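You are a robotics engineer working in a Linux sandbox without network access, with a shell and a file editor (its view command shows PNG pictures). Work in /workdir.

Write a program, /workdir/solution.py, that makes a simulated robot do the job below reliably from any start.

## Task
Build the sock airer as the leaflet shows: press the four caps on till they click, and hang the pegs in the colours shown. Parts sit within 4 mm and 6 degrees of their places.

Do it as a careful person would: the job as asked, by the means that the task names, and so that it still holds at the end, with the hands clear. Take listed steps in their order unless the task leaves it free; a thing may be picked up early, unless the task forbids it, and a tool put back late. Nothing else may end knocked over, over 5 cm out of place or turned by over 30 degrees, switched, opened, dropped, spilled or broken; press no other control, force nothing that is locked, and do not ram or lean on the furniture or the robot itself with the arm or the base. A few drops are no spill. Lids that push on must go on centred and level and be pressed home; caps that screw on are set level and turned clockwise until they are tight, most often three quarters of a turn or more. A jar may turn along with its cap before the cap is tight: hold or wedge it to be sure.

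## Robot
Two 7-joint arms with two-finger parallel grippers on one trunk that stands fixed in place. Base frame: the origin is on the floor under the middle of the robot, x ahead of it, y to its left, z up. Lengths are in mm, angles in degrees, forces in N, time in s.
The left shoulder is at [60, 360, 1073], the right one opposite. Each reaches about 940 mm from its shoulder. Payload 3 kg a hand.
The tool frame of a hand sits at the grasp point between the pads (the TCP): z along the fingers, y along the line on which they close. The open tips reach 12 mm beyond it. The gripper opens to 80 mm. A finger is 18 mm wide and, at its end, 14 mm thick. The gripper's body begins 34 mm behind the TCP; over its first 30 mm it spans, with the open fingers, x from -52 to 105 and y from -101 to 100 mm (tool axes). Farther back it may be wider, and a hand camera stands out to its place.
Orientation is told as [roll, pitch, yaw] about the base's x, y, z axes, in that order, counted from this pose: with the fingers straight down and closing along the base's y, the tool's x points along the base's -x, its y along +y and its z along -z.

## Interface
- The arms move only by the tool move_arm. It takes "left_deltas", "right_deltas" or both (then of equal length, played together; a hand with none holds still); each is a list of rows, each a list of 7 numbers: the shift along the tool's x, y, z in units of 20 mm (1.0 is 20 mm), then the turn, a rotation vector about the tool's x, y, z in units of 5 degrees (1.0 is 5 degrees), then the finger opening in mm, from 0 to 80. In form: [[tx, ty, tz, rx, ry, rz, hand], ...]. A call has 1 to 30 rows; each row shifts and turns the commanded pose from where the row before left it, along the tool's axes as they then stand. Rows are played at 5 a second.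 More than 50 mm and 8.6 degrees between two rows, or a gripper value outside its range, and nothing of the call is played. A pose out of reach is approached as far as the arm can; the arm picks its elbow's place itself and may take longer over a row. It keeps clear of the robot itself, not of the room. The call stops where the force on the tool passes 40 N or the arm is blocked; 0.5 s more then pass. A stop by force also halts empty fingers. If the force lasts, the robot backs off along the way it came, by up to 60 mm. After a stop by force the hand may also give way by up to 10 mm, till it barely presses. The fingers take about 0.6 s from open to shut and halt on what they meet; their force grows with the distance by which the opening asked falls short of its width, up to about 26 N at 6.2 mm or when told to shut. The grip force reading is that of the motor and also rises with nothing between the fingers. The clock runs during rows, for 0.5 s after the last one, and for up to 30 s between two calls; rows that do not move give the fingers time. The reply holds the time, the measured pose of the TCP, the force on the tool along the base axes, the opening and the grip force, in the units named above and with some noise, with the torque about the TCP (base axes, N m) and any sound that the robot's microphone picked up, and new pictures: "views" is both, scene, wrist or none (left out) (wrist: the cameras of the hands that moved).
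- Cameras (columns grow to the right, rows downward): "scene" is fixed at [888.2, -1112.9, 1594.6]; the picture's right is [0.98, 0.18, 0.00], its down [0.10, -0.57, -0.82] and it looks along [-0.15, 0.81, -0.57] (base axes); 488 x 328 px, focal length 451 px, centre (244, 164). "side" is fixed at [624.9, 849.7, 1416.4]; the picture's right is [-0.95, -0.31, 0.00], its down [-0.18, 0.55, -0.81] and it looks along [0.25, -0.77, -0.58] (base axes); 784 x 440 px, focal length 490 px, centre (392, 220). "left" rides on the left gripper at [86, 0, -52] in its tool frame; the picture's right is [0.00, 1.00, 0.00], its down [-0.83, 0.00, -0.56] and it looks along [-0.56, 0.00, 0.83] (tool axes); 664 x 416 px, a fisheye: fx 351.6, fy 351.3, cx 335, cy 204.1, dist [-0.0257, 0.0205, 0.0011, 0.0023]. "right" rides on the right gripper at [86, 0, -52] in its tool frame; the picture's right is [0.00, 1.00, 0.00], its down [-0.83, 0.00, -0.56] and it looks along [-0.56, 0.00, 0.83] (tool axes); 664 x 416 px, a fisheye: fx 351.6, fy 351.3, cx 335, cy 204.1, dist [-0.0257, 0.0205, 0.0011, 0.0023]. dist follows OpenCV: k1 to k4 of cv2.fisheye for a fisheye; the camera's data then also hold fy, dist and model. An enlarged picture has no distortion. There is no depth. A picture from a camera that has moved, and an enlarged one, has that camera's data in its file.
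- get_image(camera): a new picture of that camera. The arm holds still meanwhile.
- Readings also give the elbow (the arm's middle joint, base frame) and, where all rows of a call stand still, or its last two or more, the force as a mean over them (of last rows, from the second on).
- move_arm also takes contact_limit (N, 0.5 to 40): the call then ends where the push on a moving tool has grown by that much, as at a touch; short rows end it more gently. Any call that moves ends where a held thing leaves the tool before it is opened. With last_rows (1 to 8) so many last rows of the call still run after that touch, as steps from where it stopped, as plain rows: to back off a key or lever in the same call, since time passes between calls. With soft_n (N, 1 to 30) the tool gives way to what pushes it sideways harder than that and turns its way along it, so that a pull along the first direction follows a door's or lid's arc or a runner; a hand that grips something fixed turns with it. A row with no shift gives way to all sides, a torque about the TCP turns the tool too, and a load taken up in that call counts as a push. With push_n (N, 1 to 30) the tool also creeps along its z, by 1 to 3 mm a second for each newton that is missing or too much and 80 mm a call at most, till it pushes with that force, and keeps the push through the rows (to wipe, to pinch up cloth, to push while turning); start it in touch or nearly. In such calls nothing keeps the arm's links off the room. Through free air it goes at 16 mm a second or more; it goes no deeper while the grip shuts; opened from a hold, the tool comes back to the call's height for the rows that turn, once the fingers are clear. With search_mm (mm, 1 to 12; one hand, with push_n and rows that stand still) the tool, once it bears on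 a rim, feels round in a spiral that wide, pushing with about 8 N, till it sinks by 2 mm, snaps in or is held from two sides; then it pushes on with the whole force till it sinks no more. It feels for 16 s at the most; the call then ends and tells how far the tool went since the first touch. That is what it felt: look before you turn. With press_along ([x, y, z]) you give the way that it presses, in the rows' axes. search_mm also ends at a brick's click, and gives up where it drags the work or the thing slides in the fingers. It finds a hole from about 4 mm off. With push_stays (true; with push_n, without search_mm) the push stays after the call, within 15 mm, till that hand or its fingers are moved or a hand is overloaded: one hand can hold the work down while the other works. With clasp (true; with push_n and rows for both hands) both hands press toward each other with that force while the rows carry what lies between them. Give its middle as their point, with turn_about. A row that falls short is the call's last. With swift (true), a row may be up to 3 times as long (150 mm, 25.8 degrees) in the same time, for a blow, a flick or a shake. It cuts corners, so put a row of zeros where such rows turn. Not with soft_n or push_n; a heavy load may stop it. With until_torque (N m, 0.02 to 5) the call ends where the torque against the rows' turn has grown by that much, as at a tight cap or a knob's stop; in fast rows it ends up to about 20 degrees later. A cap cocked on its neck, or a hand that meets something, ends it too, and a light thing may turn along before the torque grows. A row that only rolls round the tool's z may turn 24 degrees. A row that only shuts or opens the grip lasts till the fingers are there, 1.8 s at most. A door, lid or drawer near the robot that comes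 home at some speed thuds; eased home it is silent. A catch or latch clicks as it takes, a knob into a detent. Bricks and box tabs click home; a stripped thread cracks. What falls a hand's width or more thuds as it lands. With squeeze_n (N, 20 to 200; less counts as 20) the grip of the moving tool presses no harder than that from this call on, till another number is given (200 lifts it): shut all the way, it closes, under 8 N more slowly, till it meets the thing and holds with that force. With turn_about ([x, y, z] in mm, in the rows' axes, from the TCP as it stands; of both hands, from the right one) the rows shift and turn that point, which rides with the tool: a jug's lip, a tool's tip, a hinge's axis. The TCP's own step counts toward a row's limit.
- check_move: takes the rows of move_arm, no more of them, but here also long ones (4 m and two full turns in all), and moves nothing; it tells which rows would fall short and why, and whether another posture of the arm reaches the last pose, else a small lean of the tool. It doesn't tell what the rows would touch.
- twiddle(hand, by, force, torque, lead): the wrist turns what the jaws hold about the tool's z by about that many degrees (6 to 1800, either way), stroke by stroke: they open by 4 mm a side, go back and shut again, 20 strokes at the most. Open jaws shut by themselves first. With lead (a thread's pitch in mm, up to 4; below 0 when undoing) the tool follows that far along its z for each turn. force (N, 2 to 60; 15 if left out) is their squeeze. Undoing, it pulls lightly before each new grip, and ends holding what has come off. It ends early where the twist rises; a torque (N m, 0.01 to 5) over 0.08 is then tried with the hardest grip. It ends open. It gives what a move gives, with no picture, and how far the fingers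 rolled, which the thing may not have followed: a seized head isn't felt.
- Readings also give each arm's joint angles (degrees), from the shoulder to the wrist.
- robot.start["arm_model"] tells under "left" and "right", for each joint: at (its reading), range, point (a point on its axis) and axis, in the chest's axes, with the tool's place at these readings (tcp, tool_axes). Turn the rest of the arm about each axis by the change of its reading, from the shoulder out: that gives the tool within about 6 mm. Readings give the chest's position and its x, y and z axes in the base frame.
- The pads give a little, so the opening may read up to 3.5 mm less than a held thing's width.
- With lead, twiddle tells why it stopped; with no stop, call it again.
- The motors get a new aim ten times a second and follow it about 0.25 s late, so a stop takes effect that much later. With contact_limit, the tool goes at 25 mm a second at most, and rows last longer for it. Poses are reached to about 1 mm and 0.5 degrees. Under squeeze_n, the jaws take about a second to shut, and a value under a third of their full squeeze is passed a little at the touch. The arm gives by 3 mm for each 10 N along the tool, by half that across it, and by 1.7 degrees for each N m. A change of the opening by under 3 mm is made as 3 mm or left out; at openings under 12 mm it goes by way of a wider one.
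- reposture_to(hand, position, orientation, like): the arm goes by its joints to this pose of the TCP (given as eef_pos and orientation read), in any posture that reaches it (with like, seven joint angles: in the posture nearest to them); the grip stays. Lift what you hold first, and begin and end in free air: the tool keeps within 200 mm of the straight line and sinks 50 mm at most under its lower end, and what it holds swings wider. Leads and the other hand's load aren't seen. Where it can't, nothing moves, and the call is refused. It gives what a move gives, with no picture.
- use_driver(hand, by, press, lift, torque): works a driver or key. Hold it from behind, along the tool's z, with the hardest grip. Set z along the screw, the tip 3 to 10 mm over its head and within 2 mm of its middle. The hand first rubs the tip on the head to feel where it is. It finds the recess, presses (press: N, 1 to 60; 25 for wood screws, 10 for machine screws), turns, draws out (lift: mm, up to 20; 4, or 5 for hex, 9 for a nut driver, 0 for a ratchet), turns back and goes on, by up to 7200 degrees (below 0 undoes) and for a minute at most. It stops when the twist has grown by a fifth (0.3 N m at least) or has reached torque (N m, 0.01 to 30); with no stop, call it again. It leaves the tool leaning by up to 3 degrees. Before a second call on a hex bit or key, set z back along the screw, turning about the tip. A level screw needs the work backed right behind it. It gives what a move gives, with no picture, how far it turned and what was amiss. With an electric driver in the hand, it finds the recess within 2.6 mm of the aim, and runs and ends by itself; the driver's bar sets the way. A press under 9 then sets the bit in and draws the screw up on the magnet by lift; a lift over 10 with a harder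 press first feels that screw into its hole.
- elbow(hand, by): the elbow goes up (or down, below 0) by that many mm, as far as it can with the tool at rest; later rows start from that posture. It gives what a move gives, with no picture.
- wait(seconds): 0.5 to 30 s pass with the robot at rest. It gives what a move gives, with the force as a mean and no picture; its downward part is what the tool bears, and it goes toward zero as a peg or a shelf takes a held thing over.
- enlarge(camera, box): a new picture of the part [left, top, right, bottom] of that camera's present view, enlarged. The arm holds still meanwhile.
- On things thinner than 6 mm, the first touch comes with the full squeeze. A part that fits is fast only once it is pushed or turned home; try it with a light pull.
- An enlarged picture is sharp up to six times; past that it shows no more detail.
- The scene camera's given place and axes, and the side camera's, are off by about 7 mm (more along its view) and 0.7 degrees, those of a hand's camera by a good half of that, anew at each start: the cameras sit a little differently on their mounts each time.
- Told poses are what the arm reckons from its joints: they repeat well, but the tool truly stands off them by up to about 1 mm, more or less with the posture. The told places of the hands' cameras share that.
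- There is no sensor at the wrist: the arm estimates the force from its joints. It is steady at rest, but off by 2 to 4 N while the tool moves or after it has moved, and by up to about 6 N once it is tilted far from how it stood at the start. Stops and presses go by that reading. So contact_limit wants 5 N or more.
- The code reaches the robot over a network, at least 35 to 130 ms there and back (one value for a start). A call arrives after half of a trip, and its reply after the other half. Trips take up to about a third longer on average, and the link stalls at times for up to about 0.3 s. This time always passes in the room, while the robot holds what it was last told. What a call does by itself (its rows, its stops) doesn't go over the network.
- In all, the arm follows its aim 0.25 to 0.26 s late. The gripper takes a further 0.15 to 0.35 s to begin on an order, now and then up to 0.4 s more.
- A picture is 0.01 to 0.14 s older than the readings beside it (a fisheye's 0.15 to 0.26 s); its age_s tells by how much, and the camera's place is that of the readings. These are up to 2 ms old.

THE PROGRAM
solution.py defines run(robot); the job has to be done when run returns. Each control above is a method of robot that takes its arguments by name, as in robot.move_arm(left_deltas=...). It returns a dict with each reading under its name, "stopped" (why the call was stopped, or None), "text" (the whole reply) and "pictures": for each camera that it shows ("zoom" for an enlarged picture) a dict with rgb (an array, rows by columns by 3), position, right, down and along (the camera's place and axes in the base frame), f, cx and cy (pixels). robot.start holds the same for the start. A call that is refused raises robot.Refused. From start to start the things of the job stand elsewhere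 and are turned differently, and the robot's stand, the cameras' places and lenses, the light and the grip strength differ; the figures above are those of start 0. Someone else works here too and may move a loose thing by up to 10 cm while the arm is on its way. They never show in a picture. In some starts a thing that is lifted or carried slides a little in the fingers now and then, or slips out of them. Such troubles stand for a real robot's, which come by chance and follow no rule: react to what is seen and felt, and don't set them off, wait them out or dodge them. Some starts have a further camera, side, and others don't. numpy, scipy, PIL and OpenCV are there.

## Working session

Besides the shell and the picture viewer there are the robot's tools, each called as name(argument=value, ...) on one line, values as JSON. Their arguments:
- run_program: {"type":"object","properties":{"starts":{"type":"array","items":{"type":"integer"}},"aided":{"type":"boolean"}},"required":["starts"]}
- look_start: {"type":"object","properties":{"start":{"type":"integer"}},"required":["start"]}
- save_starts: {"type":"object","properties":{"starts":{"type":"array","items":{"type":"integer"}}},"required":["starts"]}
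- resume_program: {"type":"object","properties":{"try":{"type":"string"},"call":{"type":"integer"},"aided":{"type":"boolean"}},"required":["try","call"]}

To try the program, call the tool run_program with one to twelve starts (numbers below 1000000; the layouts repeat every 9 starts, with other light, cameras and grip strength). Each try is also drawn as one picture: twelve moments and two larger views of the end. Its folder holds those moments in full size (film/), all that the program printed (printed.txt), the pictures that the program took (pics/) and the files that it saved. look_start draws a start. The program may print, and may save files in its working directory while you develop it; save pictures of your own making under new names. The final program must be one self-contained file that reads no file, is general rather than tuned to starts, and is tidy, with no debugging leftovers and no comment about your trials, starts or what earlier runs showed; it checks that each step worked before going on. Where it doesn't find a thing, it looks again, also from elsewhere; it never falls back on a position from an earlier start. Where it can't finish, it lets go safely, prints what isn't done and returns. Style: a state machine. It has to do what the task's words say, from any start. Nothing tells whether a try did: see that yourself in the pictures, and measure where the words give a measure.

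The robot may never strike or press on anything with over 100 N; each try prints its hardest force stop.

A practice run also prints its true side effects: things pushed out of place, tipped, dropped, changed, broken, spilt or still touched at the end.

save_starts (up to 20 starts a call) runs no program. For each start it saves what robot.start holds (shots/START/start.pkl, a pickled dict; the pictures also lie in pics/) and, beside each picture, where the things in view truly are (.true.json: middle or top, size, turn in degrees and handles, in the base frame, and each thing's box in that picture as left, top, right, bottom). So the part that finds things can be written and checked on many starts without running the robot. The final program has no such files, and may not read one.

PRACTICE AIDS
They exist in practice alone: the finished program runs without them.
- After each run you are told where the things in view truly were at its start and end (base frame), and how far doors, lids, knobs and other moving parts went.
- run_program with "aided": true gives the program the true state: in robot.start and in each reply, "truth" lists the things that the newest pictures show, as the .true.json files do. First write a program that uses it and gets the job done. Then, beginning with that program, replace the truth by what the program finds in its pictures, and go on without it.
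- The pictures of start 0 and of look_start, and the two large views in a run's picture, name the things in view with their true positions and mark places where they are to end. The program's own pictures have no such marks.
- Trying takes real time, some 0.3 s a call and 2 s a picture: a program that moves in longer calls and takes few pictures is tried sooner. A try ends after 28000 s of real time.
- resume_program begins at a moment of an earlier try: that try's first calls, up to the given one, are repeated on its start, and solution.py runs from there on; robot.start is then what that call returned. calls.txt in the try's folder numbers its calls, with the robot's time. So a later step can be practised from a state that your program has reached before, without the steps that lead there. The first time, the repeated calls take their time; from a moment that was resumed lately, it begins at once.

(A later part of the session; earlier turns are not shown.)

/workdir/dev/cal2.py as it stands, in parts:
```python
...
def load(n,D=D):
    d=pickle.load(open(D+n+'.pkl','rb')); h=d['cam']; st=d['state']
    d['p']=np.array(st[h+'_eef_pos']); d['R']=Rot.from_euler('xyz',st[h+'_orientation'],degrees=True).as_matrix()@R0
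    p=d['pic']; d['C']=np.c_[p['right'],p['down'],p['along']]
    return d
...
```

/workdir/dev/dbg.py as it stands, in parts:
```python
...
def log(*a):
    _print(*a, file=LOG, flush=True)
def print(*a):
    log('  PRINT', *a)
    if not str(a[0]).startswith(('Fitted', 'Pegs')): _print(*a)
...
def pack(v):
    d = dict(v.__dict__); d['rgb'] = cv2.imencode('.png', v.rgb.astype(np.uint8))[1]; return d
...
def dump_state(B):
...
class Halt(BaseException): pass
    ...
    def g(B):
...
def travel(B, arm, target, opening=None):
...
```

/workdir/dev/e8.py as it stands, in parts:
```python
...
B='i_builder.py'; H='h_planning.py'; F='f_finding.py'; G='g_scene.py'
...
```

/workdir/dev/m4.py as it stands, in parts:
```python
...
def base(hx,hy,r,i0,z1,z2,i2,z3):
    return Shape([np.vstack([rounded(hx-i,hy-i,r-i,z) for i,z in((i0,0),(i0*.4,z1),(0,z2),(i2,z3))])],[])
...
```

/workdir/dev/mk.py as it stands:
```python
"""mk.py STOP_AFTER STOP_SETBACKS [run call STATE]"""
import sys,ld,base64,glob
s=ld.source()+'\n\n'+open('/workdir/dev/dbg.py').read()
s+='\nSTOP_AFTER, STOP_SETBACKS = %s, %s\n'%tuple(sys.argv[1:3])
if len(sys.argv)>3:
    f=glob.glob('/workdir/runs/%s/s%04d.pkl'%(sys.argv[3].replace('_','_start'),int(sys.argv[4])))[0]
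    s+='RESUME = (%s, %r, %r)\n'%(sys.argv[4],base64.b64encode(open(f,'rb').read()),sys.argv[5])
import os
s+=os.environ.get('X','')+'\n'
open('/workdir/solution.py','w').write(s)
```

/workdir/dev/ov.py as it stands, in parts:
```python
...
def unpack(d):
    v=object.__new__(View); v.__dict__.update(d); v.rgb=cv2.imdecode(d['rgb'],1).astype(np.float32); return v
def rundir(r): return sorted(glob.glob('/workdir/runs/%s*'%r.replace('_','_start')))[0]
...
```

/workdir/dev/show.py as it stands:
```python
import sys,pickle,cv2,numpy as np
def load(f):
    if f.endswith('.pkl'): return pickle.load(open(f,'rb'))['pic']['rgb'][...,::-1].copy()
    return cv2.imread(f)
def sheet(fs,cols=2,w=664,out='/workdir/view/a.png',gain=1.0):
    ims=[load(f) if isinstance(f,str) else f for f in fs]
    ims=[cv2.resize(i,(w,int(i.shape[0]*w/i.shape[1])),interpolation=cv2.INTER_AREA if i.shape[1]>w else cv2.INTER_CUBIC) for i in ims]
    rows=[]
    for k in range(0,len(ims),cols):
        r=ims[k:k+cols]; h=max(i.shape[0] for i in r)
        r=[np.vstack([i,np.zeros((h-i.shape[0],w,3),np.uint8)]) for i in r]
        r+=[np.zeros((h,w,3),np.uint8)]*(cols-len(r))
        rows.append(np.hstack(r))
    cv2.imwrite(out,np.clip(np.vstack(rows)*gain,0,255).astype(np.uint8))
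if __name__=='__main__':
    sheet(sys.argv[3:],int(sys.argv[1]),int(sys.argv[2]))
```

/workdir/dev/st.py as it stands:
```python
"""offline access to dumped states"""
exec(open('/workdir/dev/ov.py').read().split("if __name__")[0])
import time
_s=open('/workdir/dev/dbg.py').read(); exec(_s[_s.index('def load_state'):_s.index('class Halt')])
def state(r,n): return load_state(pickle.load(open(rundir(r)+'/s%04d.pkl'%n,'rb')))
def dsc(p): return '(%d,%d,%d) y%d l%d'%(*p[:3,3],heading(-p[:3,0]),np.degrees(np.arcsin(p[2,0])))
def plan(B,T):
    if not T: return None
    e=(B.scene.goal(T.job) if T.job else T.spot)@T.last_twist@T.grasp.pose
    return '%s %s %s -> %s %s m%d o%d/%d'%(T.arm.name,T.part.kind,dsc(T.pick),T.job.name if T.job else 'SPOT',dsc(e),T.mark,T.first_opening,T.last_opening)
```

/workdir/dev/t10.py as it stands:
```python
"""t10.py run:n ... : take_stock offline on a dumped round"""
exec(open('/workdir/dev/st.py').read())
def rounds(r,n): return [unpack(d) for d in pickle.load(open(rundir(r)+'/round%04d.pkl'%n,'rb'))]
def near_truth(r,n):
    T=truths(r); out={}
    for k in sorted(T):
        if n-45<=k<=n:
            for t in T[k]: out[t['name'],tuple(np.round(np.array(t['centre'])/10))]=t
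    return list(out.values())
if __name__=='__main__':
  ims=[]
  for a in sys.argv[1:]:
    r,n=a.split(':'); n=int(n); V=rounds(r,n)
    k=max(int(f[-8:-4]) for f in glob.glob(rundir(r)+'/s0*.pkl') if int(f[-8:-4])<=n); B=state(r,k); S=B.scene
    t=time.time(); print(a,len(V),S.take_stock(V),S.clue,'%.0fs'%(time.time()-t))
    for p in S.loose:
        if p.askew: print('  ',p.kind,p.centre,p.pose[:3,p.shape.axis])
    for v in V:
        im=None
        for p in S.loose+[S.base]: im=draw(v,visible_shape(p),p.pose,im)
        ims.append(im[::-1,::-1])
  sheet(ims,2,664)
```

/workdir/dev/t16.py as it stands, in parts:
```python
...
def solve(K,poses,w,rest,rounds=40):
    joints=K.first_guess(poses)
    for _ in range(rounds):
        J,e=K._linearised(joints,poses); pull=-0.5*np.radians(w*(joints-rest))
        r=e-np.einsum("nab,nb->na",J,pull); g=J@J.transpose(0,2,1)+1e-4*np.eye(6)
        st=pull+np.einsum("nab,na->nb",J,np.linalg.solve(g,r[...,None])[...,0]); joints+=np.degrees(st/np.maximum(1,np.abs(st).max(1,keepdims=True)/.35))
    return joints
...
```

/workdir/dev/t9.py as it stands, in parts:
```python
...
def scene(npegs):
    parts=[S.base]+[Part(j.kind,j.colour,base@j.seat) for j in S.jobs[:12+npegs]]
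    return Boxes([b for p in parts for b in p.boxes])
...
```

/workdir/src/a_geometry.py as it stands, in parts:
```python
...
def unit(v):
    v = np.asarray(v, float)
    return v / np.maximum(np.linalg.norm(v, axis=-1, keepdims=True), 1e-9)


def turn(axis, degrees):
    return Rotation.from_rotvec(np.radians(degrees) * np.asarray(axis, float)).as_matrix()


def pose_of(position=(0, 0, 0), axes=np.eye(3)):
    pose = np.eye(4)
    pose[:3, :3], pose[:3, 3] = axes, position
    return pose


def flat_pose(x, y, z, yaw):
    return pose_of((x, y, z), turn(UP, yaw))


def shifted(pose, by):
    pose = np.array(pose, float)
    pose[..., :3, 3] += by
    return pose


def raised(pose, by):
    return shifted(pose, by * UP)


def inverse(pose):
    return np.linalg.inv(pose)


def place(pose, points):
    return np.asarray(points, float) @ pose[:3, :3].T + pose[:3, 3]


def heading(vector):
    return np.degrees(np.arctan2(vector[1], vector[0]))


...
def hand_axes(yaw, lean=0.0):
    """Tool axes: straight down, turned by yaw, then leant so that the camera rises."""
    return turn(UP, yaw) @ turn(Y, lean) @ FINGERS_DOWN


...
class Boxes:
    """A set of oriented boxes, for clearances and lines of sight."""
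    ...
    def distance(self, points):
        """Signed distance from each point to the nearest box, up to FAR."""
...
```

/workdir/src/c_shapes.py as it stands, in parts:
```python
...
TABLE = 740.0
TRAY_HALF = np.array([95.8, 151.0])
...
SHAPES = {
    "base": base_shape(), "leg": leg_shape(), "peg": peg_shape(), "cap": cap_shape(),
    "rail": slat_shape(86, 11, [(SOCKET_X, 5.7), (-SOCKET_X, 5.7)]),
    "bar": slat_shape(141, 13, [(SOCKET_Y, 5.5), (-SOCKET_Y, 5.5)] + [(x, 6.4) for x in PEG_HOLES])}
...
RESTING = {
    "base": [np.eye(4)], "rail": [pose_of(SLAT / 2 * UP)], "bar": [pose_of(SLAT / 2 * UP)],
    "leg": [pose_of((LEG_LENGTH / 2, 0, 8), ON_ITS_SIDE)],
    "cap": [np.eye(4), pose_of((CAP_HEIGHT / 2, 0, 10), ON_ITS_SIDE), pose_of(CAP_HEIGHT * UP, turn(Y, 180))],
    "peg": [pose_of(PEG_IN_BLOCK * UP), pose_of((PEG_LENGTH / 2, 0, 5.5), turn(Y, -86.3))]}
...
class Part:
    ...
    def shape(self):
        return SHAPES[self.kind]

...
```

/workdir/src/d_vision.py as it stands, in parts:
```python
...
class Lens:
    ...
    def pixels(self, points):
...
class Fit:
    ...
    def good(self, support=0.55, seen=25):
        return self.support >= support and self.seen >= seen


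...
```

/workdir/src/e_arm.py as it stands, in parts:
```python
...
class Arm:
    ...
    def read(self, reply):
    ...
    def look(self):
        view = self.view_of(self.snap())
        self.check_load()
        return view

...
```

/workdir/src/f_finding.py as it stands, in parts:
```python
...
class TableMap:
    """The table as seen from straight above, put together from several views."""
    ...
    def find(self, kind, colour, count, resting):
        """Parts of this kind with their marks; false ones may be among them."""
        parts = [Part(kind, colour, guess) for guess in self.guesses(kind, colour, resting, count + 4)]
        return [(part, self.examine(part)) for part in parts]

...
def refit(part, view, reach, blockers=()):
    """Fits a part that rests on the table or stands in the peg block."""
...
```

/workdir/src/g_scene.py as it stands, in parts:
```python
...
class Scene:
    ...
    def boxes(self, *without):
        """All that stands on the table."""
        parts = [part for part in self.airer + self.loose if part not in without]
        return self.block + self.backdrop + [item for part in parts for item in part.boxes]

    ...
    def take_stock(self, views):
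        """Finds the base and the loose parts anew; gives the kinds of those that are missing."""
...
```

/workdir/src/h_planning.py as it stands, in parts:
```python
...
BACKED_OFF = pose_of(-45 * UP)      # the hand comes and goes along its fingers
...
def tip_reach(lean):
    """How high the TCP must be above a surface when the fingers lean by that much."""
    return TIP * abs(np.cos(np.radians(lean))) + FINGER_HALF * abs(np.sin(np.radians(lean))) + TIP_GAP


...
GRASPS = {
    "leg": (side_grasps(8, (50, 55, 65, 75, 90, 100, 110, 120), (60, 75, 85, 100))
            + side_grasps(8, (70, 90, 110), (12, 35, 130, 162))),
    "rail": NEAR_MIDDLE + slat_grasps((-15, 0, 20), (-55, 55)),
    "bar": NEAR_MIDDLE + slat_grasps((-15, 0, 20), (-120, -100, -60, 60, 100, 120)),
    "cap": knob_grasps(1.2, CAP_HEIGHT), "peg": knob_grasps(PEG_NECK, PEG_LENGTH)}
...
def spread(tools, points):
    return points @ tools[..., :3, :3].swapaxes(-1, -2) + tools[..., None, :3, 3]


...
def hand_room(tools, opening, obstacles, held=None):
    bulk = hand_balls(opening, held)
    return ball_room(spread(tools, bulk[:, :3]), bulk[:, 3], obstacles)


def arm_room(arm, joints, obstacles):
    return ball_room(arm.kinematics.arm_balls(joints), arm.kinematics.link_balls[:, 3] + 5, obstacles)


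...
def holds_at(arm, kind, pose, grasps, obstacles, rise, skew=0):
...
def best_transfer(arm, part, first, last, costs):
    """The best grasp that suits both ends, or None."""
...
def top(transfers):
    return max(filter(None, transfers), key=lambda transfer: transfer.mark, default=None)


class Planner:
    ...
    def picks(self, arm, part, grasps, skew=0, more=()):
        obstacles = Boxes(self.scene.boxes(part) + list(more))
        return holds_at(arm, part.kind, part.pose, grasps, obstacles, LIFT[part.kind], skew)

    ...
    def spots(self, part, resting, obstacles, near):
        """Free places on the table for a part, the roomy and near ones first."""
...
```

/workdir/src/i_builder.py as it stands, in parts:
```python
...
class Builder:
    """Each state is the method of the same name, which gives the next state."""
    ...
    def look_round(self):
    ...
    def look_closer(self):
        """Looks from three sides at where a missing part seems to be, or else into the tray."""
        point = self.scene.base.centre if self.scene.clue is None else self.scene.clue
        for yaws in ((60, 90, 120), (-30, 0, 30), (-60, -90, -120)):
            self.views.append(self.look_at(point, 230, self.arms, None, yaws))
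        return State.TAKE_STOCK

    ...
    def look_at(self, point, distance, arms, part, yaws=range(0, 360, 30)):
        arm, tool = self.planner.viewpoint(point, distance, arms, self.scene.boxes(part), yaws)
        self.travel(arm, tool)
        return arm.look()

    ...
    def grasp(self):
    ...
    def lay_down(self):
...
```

run_program(starts=[0,4,7])

```text
start 0: the program ran to its end; ended at 352 s after 166 calls; force stops 0; side effects: none; picture: runs/023_start0/film.png
truly, at the start (base frame, mm): teal airer base middle [836.0, 13.0, 758.0], turned -97.0 degrees; white airer leg middle [852.0, 216.0, 748.0], turned -84.0 degrees; white airer leg middle [830.0, 269.0, 748.0], turned -87.0 degrees; white airer leg middle [830.0, 310.0, 748.0], turned -90.0 degrees; white airer leg middle [849.0, 353.0, 748.0], turned -84.0 degrees; grey end rail middle [624.0, 291.0, 746.0], turned 3.0 degrees; wooden peg bar middle [619.0, -12.0, 746.0], turned -88.0 degrees; grey end rail middle [682.0, 244.0, 746.0], turned -7.0 degrees; wooden peg bar middle [681.0, -43.0, 746.0], turned -86.0 degrees; red dolly peg middle [826.0, -249.0, 786.0], turned -76.0 degrees; red dolly peg middle [790.0, -304.0, 786.0], turned -76.0 degrees; yellow dolly peg middle [769.0, -216.0, 786.0], turned -76.0 degrees; yellow dolly peg middle [848.0, -336.0, 786.0], turned -76.0 degrees; purple dolly peg middle [801.0, -347.0, 786.0], turned -76.0 degrees; purple dolly peg middle [815.0, -205.0, 786.0], turned -76.0 degrees; blue dolly peg middle [837.0, -292.0, 786.0], turned -76.0 degrees
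truly, at the end (base frame, mm): teal airer base middle [688.0, 5.0, 758.0], turned -90.0 degrees; white airer leg middle [804.0, 210.0, 748.0], turned 90.0 degrees; white airer leg middle [830.0, 269.0, 748.0], turned -87.0 degrees; white airer leg middle [830.0, 310.0, 748.0], turned -90.0 degrees; white airer leg middle [849.0, 353.0, 748.0], turned -84.0 degrees; grey end rail middle [624.0, 291.0, 746.0], turned 3.0 degrees; wooden peg bar middle [770.0, -491.0, 746.0], turned 180.0 degrees; grey end rail middle [772.0, 420.0, 746.0], turned 90.0 degrees; wooden peg bar middle [769.0, -561.0, 746.0], turned 180.0 degrees; red dolly peg middle [826.0, -249.0, 786.0], turned -76.0 degrees; red dolly peg middle [790.0, -304.0, 786.0], turned -76.0 degrees; yellow dolly peg middle [769.0, -216.0, 786.0], turned -76.0 degrees; yellow dolly peg middle [848.0, -336.0, 786.0], turned -76.0 degrees; purple dolly peg middle [801.0, -347.0, 786.0], turned -76.0 degrees; purple dolly peg middle [815.0, -205.0, 786.0], turned -76.0 degrees; blue dolly peg middle [837.0, -292.0, 786.0], turned -76.0 degrees
#72 Setback in REACH: the leg is not where it was
halted at 166

start 4: the program ran to its end; ended at 290 s after 131 calls; force stops 0; side effects: none; picture: runs/023_start4/film.png
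truly, at the start (base frame, mm): teal airer base middle [848.0, 2.0, 758.0], turned -74.0 degrees; white airer leg middle [851.0, 219.0, 748.0], turned -96.0 degrees; white airer leg middle [849.0, 263.0, 748.0], turned -90.0 degrees; white airer leg middle [849.0, 296.0, 748.0], turned -90.0 degrees; white airer leg middle [857.0, 367.0, 748.0], turned -76.0 degrees; grey end rail middle [617.0, 312.0, 746.0], turned 12.0 degrees; wooden peg bar middle [627.0, 16.0, 746.0], turned -98.0 degrees; grey end rail middle [687.0, 285.0, 746.0], turned 9.0 degrees; wooden peg bar middle [687.0, 0.0, 746.0], turned -90.0 degrees; red dolly peg middle [824.0, -250.0, 786.0], turned -88.0 degrees; red dolly peg middle [778.0, -297.0, 786.0], turned -88.0 degrees; yellow dolly peg middle [774.0, -207.0, 786.0], turned -88.0 degrees; yellow dolly peg middle [828.0, -340.0, 786.0], turned -88.0 degrees; purple dolly peg middle [780.0, -342.0, 786.0], turned -88.0 degrees; purple dolly peg middle [822.0, -205.0, 786.0], turned -88.0 degrees; blue dolly peg middle [826.0, -295.0, 786.0], turned -88.0 degrees
truly, at the end (base frame, mm): teal airer base middle [687.0, -5.0, 758.0], turned -90.0 degrees; white airer leg middle [851.0, 219.0, 748.0], turned -96.0 degrees; white airer leg middle [849.0, 263.0, 748.0], turned -90.0 degrees; white airer leg middle [849.0, 296.0, 748.0], turned -90.0 degrees; white airer leg middle [806.0, 454.0, 748.0], turned 180.0 degrees; grey end rail middle [617.0, 312.0, 746.0], turned 12.0 degrees; wooden peg bar middle [769.0, -491.0, 746.0], turned 180.0 degrees; grey end rail middle [687.0, 285.0, 746.0], turned 9.0 degrees; wooden peg bar middle [770.0, -561.0, 746.0], turned 180.0 degrees; red dolly peg middle [824.0, -250.0, 786.0],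 turned -88.0 degrees; red dolly peg middle [778.0, -297.0, 786.0], turned -88.0 degrees; yellow dolly peg middle [774.0, -207.0, 786.0], turned -88.0 degrees; yellow dolly peg middle [828.0, -340.0, 786.0], turned -88.0 degrees; purple dolly peg middle [780.0, -342.0, 786.0], turned -88.0 degrees; purple dolly peg middle [822.0, -205.0, 786.0], turned -88.0 degrees; blue dolly peg middle [826.0, -295.0, 786.0], turned -88.0 degrees
halted at 131

start 7: the program ran to its end; ended at 329 s after 160 calls; force stops 0; side effects: none; picture: runs/023_start7/film.png
truly, at the start (base frame, mm): teal airer base middle [855.0, -3.0, 758.0], turned -81.0 degrees; white airer leg middle [847.0, 194.0, 748.0], turned -87.0 degrees; white airer leg middle [856.0, 263.0, 748.0], turned -97.0 degrees; white airer leg middle [846.0, 312.0, 748.0], turned -87.0 degrees; white airer leg middle [824.0, 386.0, 748.0], turned -83.0 degrees; grey end rail middle [604.0, 259.0, 746.0], turned 4.0 degrees; wooden peg bar middle [617.0, -67.0, 746.0], turned -88.0 degrees; grey end rail middle [667.0, 292.0, 746.0], turned -5.0 degrees; wooden peg bar middle [703.0, 44.0, 746.0], turned -89.0 degrees; red dolly peg middle [818.0, -323.0, 786.0], turned -91.0 degrees; red dolly peg middle [770.0, -368.0, 786.0], turned -91.0 degrees; yellow dolly peg middle [771.0, -278.0, 786.0], turned -91.0 degrees; yellow dolly peg middle [817.0, -413.0, 786.0], turned -91.0 degrees; purple dolly peg middle [769.0, -413.0, 786.0], turned -91.0 degrees; purple dolly peg middle [819.0, -278.0, 786.0], turned -91.0 degrees; blue dolly peg middle [818.0, -368.0, 786.0], turned -91.0 degrees
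truly, at the end (base frame, mm): teal airer base middle [688.0, -1.0, 758.0], turned -90.0 degrees; white airer leg middle [847.0, 194.0, 748.0], turned -87.0 degrees; white airer leg middle [856.0, 263.0, 748.0], turned -97.0 degrees; white airer leg middle [846.0, 312.0, 748.0], turned -87.0 degrees; white airer leg middle [805.0, 455.0, 748.0], turned 150.0 degrees; grey end rail middle [604.0, 259.0, 746.0], turned 4.0 degrees; wooden peg bar middle [771.0, -560.0, 746.0], turned -180.0 degrees; grey end rail middle [667.0, 292.0, 746.0], turned -5.0 degrees; wooden peg bar middle [735.0, -491.0, 746.0], turned 180.0 degrees; red dolly peg middle [818.0, -323.0, 786.0], turned -91.0 degrees; red dolly peg middle [770.0, -368.0, 786.0], turned -91.0 degrees; yellow dolly peg middle [771.0, -278.0, 786.0], turned -91.0 degrees; yellow dolly peg middle [817.0, -413.0, 786.0], turned -90.0 degrees; purple dolly peg middle [770.0, -413.0, 786.0], turned -90.0 degrees; purple dolly peg middle [819.0, -278.0, 786.0], turned -91.0 degrees; blue dolly peg middle [818.0, -368.0, 786.0], turned -91.0 degrees
halted at 160
```

```bash
cd /workdir/dev; cat > t17.py <<'E'
exec(open('/workdir/dev/t10.py').read().split("if __name__")[0])
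ims=[]
for r in ('023_0','023_4','023_7'):
    C=pickle.load(open(rundir(r)+'/caps.pkl','rb')); V=pickle.load(open(rundir(r)+'/capviews.pkl','rb')); print(r,[(c[:3,3].round(),c[:3,2].round(1)) for c in C],[k for k,_ in V])
    for k,d in V:
        v=unpack(d); u=v.pixels(place(C[k],SHAPES['cap'].centre)).round().astype(int); im=cv2.getRectSubPix(v.rgb,(110,110),tuple(u.astype(float)))
        ims.append(cv2.resize(np.clip(im[::-1,::-1,::-1]*1.3,0,255).astype(np.uint8),None,fx=1.5,fy=1.5,interpolation=cv2.INTER_CUBIC))
sheet(ims,8,165)
E
python3 t17.py
```

```text
023_0 [(array([ 715., -410.,  740.]), array([-0.,  0.,  1.])), (array([ 699., -325.,  740.]), array([-0.,  0.,  1.])), (array([ 662., -285.,  740.]), array([-0.,  0.,  1.])), (array([655.,  66., 746.]), array([-0.,  0.,  1.]))] [0, 0, 0, 0, 1, 1, 1, 1, 2, 2, 2, 2, 3, 3, 3, 3]
023_4 [(array([ 639., -395.,  740.]), array([-0.,  0.,  1.])), (array([ 665., -234.,  740.]), array([-0., -0.,  1.])), (array([ 663., -330.,  740.]), array([-0.,  0.,  1.])), (array([657.,  54., 746.]), array([0., 0., 1.]))] [0, 0, 0, 0, 1, 1, 1, 1, 2, 2, 2, 2, 3, 3, 3, 3]
023_7 [(array([ 630., -245.,  740.]), array([0., 0., 1.])), (array([ 710., -284.,  740.]), array([-0., -0.,  1.])), (array([ 659., -360.,  740.]), array([-0.,  0.,  1.])), (array([660.,  60., 746.]), array([ 0., -0.,  1.]))] [0, 0, 0, 0, 1, 1, 1, 1, 2, 2, 2, 2, 3, 3, 3, 3]
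```

View /workdir/view/a.png

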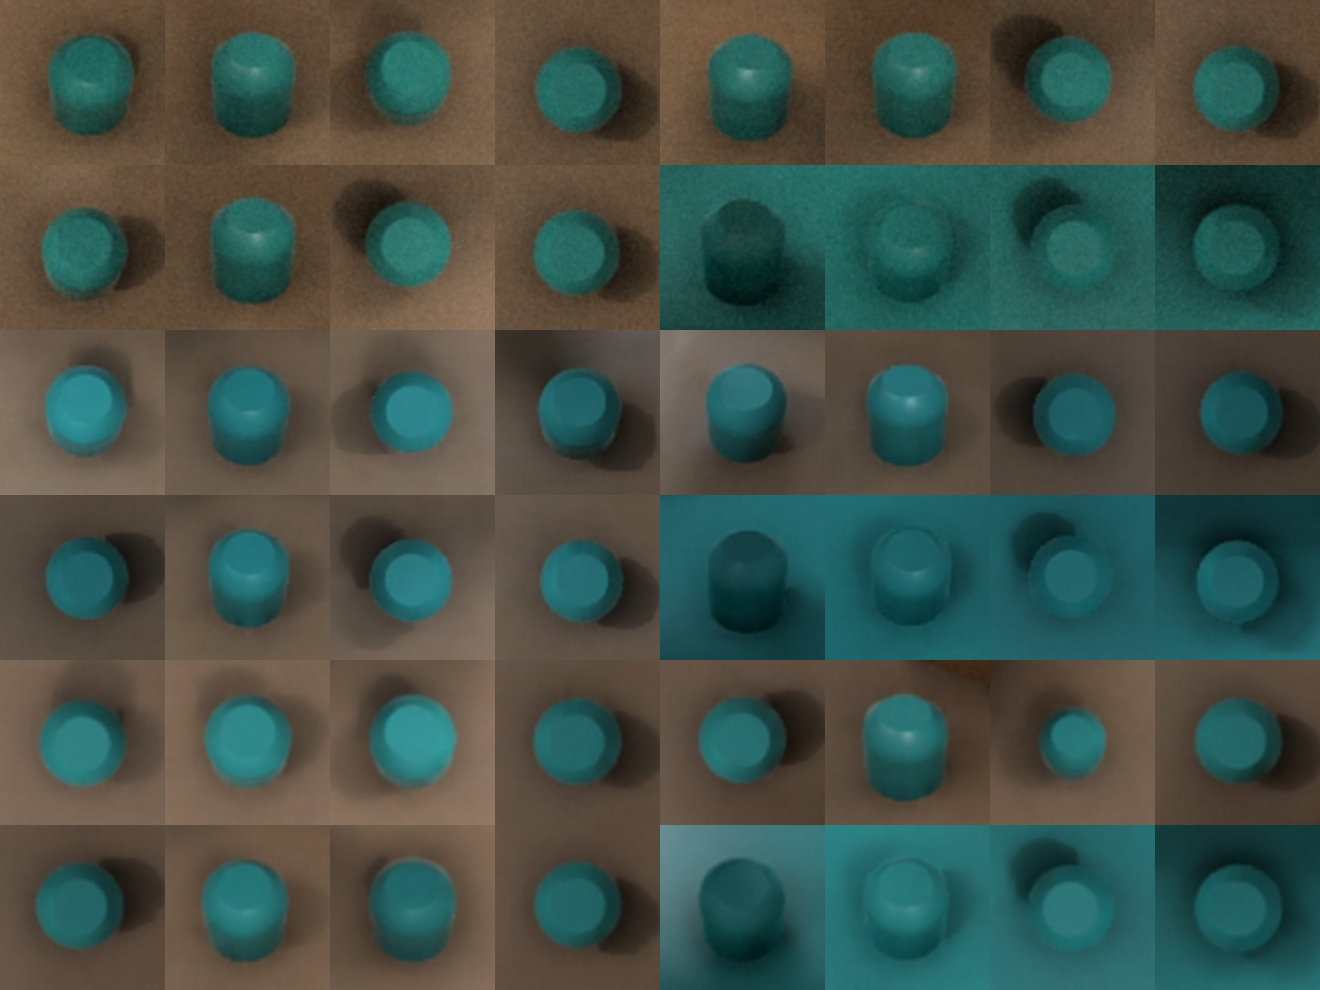

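```bash
cd /workdir/dev; cat > x1.py <<'E'
def put(B, part, pose):
    P = B.planner; ob = Boxes(B.scene.boxes(part)); G = GRASPS['cap']
    T = top(best_transfer(a, part, P.picks(a, part, G), holds_at(a, 'cap', pose, G, ob, 30), [g.cost for g in G]) for a in B.arms)
    if not T: return False
    T.spot = pose; B.transfer = T; B.setbacks = 1
    B.travel(T.arm, T.pick @ BACKED_OFF, T.first_opening); SPY.state = 'reach'; v = T.arm.look(); f = refit(part, v, 7, B.scene.boxes(part))
    if f.good(0.6) and part.upright: part.pose = f.pose
    B.grasp(); B.lay_down(); return True
def tipped(a):
    axes = turn(Y, -a); c = SHAPES['cap'].corners @ axes.T
    return pose_of(np.r_[-(axes @ SHAPES['cap'].centre)[:2], 0.5 - c[:, 2].min()], axes)
def choose(B):
    S = B.scene; caps = [p for p in S.loose if p.kind == 'cap']; R = RESTING['cap']; rng = np.random.default_rng(SPY.n)
    def spot(p, a):
        for pose in B.planner.spots(p, tipped(a), Boxes([(q, h + 40) for q, h in S.boxes(p)]), np.array([660, -250, 0]))[0][:400:3]:
            if put(B, p, pose):
                p.pose = flat_pose(*(p.centre + 4 * unit(pose[:3, 2] * (1, 1, 0)))[:2], TABLE, heading(-pose[:3, 2])) @ R[1 if a < 100 else 2]; return
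        log('no spot', a)
    spot(caps[0], 70); spot(caps[1], 70); spot(caps[1], 160); spot(caps[2], 70)
    for _ in range(60):
        if put(B, caps[3], S.base.pose @ flat_pose(0, -40, 6, rng.uniform(0, 360)) @ tipped(70)): break
    pickle.dump([p.pose for p in caps], open('caps.pkl', 'wb')); out = []
    for k, p in enumerate(caps):
        for yaws in ((60, 90, 120), (-30, 0, 30), (-60, -90, -120), (150, 180, -150)):
            try: out.append((k, pack(B.look_at(p.centre, 125, B.arms, p, yaws))))
            except Trouble: pass
    pickle.dump(out, open('capviews.pkl', 'wb'))
    B.look_round(); B.scene.clue = None; B.look_closer(); pickle.dump([pack(v) for v in B.views], open('round%04d.pkl' % SPY.n, 'wb')); dump_state(B)
    raise Halt
Builder.choose = choose
E
for s in 4 7; do grep -E "^CHOOSE" ../runs/023_start$s/log.txt | tail -1; done; export X="$(cat x1.py)"; n=$(grep -E "^CHOOSE" ../runs/023_start4/log.txt | tail -1| sed 's/.*#\([0-9]*\).*/\1/'); ls ../runs/023_start4/s*;
```

```text
CHOOSE #69 t=128
CHOOSE #92 t=167
../runs/023_start4/s0020.pkl
../runs/023_start4/s0034.pkl
../runs/023_start4/s0048.pkl
../runs/023_start4/s0055.pkl
../runs/023_start4/s0069.pkl
../runs/023_start4/s0131.pkl
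../runs/023_start4/solution.py
```

```bash
cd /workdir/dev; export X="$(cat x1.py)"; python3 mk.py 99 3 023_4 69 CHOOSE
```

```text
(no output)
```

resume_program(try="023_start4", call=69, aided=true)

```text
start 4: the program ran to its end; ended at 339 s after 91 calls; force stops 0; side effects: none; picture: runs/024_start4/film.png
truly, at the start (base frame, mm): teal airer base middle [848.0, 2.0, 758.0], turned -74.0 degrees; white airer leg middle [851.0, 219.0, 748.0], turned -96.0 degrees; white airer leg middle [849.0, 263.0, 748.0], turned -90.0 degrees; white airer leg middle [849.0, 296.0, 748.0], turned -90.0 degrees; white airer leg middle [857.0, 367.0, 748.0], turned -76.0 degrees; grey end rail middle [617.0, 312.0, 746.0], turned 12.0 degrees; wooden peg bar middle [627.0, 16.0, 746.0], turned -98.0 degrees; grey end rail middle [687.0, 285.0, 746.0], turned 9.0 degrees; wooden peg bar middle [687.0, 0.0, 746.0], turned -90.0 degrees; red dolly peg middle [824.0, -250.0, 786.0], turned -88.0 degrees; red dolly peg middle [778.0, -297.0, 786.0], turned -88.0 degrees; yellow dolly peg middle [774.0, -207.0, 786.0], turned -88.0 degrees; yellow dolly peg middle [828.0, -340.0, 786.0], turned -88.0 degrees; purple dolly peg middle [780.0, -342.0, 786.0], turned -88.0 degrees; purple dolly peg middle [822.0, -205.0, 786.0], turned -88.0 degrees; blue dolly peg middle [826.0, -295.0, 786.0], turned -88.0 degrees
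truly, at the end (base frame, mm): teal airer base middle [687.0, -5.0, 758.0], turned -90.0 degrees; white airer leg middle [851.0, 219.0, 748.0], turned -96.0 degrees; white airer leg middle [849.0, 263.0, 748.0], turned -90.0 degrees; white airer leg middle [849.0, 296.0, 748.0], turned -90.0 degrees; white airer leg middle [806.0, 454.0, 748.0], turned 180.0 degrees; grey end rail middle [617.0, 312.0, 746.0], turned 12.0 degrees; wooden peg bar middle [769.0, -491.0, 746.0], turned 180.0 degrees; grey end rail middle [687.0, 285.0, 746.0], turned 9.0 degrees; wooden peg bar middle [770.0, -561.0, 746.0], turned 180.0 degrees; red dolly peg middle [824.0, -250.0, 786.0], turned -88.0 degrees; red dolly peg middle [778.0, -297.0, 786.0], turned -88.0 degrees; yellow dolly peg middle [774.0, -207.0, 786.0], turned -88.0 degrees; yellow dolly peg middle [828.0, -340.0, 786.0], turned -88.0 degrees; purple dolly peg middle [780.0, -342.0, 786.0], turned -88.0 degrees; purple dolly peg middle [822.0, -205.0, 786.0], turned -88.0 degrees; blue dolly peg middle [826.0, -295.0, 786.0], turned -88.0 degrees
halted at 160
```

```bash
cd /workdir/dev; sed -i "s/for r in ('023_0','023_4','023_7')/for r in sys.argv[1:]/" t17.py; python3 t17.py 024_4; grep -E "no spot|Trace|Error" ../runs/024_start4/log.txt
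```

```text
024_4 [(array([ 639., -395.,  740.]), array([-0.,  0.,  1.])), (array([881.,  70., 750.]), array([-1.,  0.,  0.])), (array([ 671., -280.,  750.]), array([-1.,  0.,  0.])), (array([693., -52., 756.]), array([-0.6,  0.7,  0.3]))] [0, 0, 0, 0, 1, 1, 1, 2, 2, 2, 2, 3, 3, 3, 3]
no spot 70
no spot 160
```

View /workdir/view/a.png

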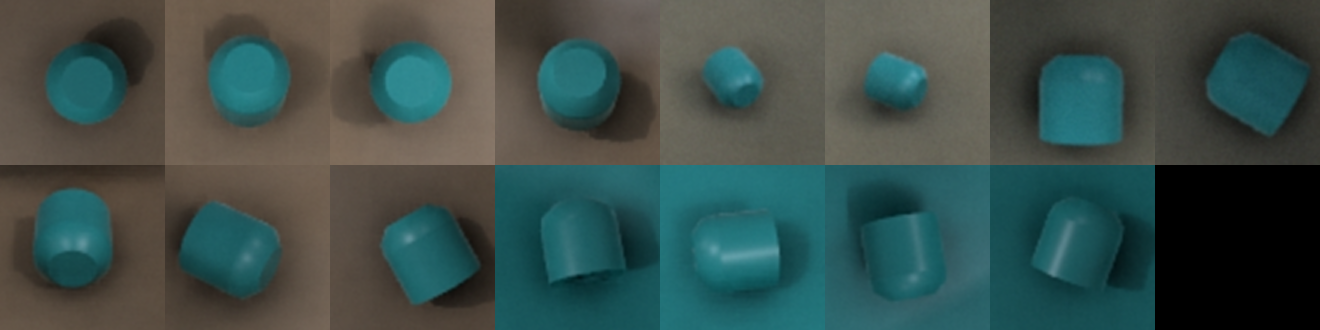

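```bash
cd /workdir/dev; cat > t18.py <<'E'
exec(open('/workdir/dev/t10.py').read().split("if __name__")[0])
V=rounds('022_1',478); B=state('022_1',478); ims=[]
S=B.scene; print(S.take_stock(V)); T=TableMap(V,[b for p in S.airer for b in p.boxes])
for p,m in T.find('cap','teal',2,np.eye(4)):
  print(p.centre,m)
  if m>.4:
    for v in V:
        u=v.pixels(p.centre); im=cv2.getRectSubPix(v.rgb,(40,40),tuple(np.clip(u,0,v.size-1)))
        ims.append(cv2.resize(np.clip(im[::-1,::-1,::-1]*1.8,0,255).astype(np.uint8),None,fx=4.5,fy=4.5,interpolation=cv2.INTER_CUBIC))
sheet(ims,7,180)
E
python3 t18.py
```

```text
[]
[ 735.69 -183.92  749.75] 0.7557003179134391
[ 967.94 -126.35  749.75] 0.735380613170955
[772.5  120.   749.75] 0.08778064697980881
[772.5  -97.5  749.75] 0.035001568496227264
[635.   150.   749.75] 9.834766387939453e-07
[605.   117.5  749.75] 0.025848429650068283
```

View /workdir/view/a.png

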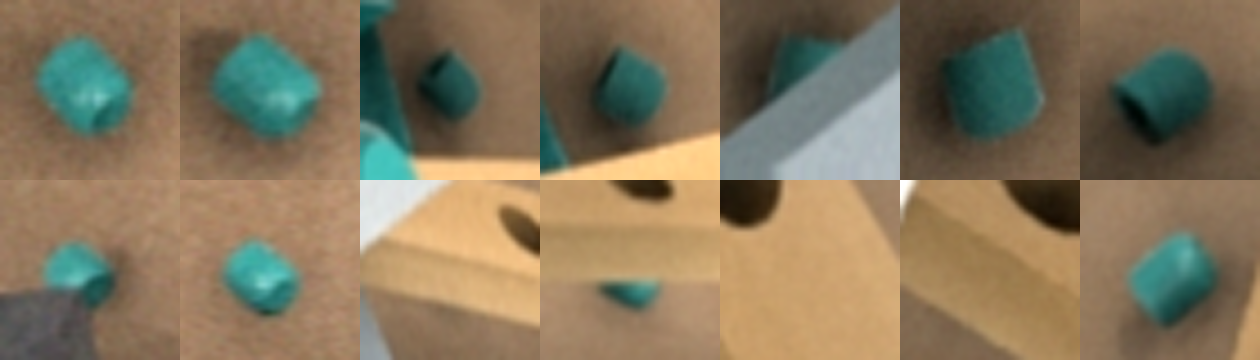

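```bash
cd /workdir/dev; cat > w1.py <<'E'
PALM = np.array([0, 0, -70.0])
def wriggle(starts, opening, obstacles, held, middle, chance):
    """A way for the hand from one of these tight poses out to free air, found by growing a tree of small steps."""
    def room(poses):
        return hand_room(poses, opening, obstacles, held)

    poses, rooms, parents = starts, room(starts), np.full(len(starts), -1)
    for it in range(80):
        palms = spread(poses, PALM[None])[:, 0]
        _, cell, crowd = np.unique(np.c_[palms // 15, poses[:, :2, 1] // 0.12], axis=0, return_inverse=True, return_counts=True)
        odds = np.exp(np.linalg.norm((palms - middle)[:, :2], axis=1) / 25 + np.clip(rooms, 0, 8) / 4) / crowd[cell.ravel()] ** 2
        picked = chance.choice(len(poses), 300, p=odds / odds.sum())
        steps = np.tile(np.eye(4), (300, 1, 1))
        steps[:, :3, :3] = Rotation.from_rotvec(chance.uniform(-2.5, 2.5, (300, 3)), degrees=True).as_matrix()
        steps[:, :3, 3] = chance.uniform(-8, 8, (300, 3))
        new = poses[picked] @ pose_of(PALM) @ steps @ pose_of(-PALM)
        new_rooms = room(new)
        ok = new_rooms > np.minimum(rooms[picked], 3)
        free = len(poses) + np.flatnonzero(new_rooms[ok] > 12)
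        poses, rooms, parents = np.vstack([poses, new[ok]]), np.r_[rooms, new_rooms[ok]], np.r_[parents, picked[ok]]
        for rise in range(20, 260, 20):
            free = free[room(raised(poses[free], rise)) > 12]
        if len(free):
            way = [free[0]]
            while parents[way[-1]] >= 0:
                way.append(parents[way[-1]])
            return poses[way[::-1]]
    return None

def pinches(part, opening, chance, count=3000):
    """Tool poses from which the shutting jaws would gather up a small part, wherever it is between them."""
    points = chance.choice(place(part.pose, part.shape.core[2:-2]), count)
    most_skew = 55 if part.kind == "peg" else 180
    yaws = heading(part.pose[:3, 2]) + chance.uniform(-most_skew, most_skew, count) + chance.choice((0, 180), count)
    leans, asides = chance.uniform(-20, 58, count), chance.uniform(-1, 1, count) * (opening / 2 - 12)
    floor = place(part.pose, part.shape.corners)[:, 2].min()
    tools = np.array([pose_of((*point[:2], floor + tip_reach(lean)), hand_axes(yaw, lean)) @ pose_of(aside * Y) for point, yaw, lean, aside in zip(points, yaws, leans, asides)])
    return shifted(tools, -tools[:, :3, 2] * (1, 1, 0) * 8)
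E
cat > t19.py <<'E'
exec(open('/workdir/dev/st.py').read()); exec(open('w1.py').read())
B=state('018_8',594); S=B.scene; base=S.base.pose; kind=sys.argv[1]; npegs=int(sys.argv[2])
parts=[S.base]+[Part(j.kind,j.colour,base@j.seat) for j in S.jobs[:12+npegs]]; boxes=[b for p in parts for b in p.boxes]
rng=np.random.default_rng(1); im=np.zeros((400,620,3),np.uint8); n=good=0; T0=time.time()
while n<int(sys.argv[3]):
    part=Part(kind,'red',base@flat_pose(rng.uniform(-90,90),rng.uniform(-145,145),6.1,rng.uniform(0,360))@RESTING[kind][1])
    c=place(part.pose,part.shape.corners); loc=place(inverse(base),c)
    if Boxes(boxes).distance(c).min()<-.5 or (np.abs(loc[:,:2])>TRAY_HALF).any(): continue
    n+=1; way=None; ch=np.random.default_rng(0); col=(0,0,255); t=time.time()
    for opening in (45,80):
        tools=pinches(part,opening,ch); ob=Boxes(boxes+part.boxes); tools=tools[hand_room(tools,opening,ob)>0.5]
        for arm in B.arms:
            if len(tools) and way is None:
                q,m=arm.kinematics.solve(tools,rounds=14); ok=tools[(m>0)&(arm_room(arm,q,ob)>0)]
                if len(ok):
                    col=(0,255,255); way=wriggle(ok,opening,ob,None,S.base.centre,ch)
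        if way is not None: col=(0,255,0) if opening<80 else (255,255,0); break
    good+=way is not None
    a,b=[tuple((np.array([310,200])-2*place(inverse(base)@part.pose,[0,0,z])[1::-1]).astype(int).tolist()) for z in (0,part.shape.length)]
    cv2.line(im,a,b,col,2); cv2.circle(im,b,6,col,-1)
print(kind,npegs,good,'of',n,'%.0fs'%(time.time()-T0)); cv2.rectangle(im,(8,8),(612,392),(255,255,255)); cv2.imwrite('/tmp/cov_%s%d.png'%(kind,npegs),im)
E
export OMP_NUM_THREADS=1 OPENBLAS_NUM_THREADS=1; (python3 t19.py peg 0 60; python3 t19.py peg 4 60) & (python3 t19.py cap 0 60; python3 t19.py peg 6 60); wait; python3 -c "
import cv2
from show import sheet
sheet([cv2.imread('/tmp/cov_%s.png'%k) for k in ('peg0','peg4','peg6','cap0')],2,620)"
```

```text
cap 0 30 of 60 55s
peg 0 31 of 60 58s
peg 4 31 of 60 68s
peg 6 20 of 60 83s
```

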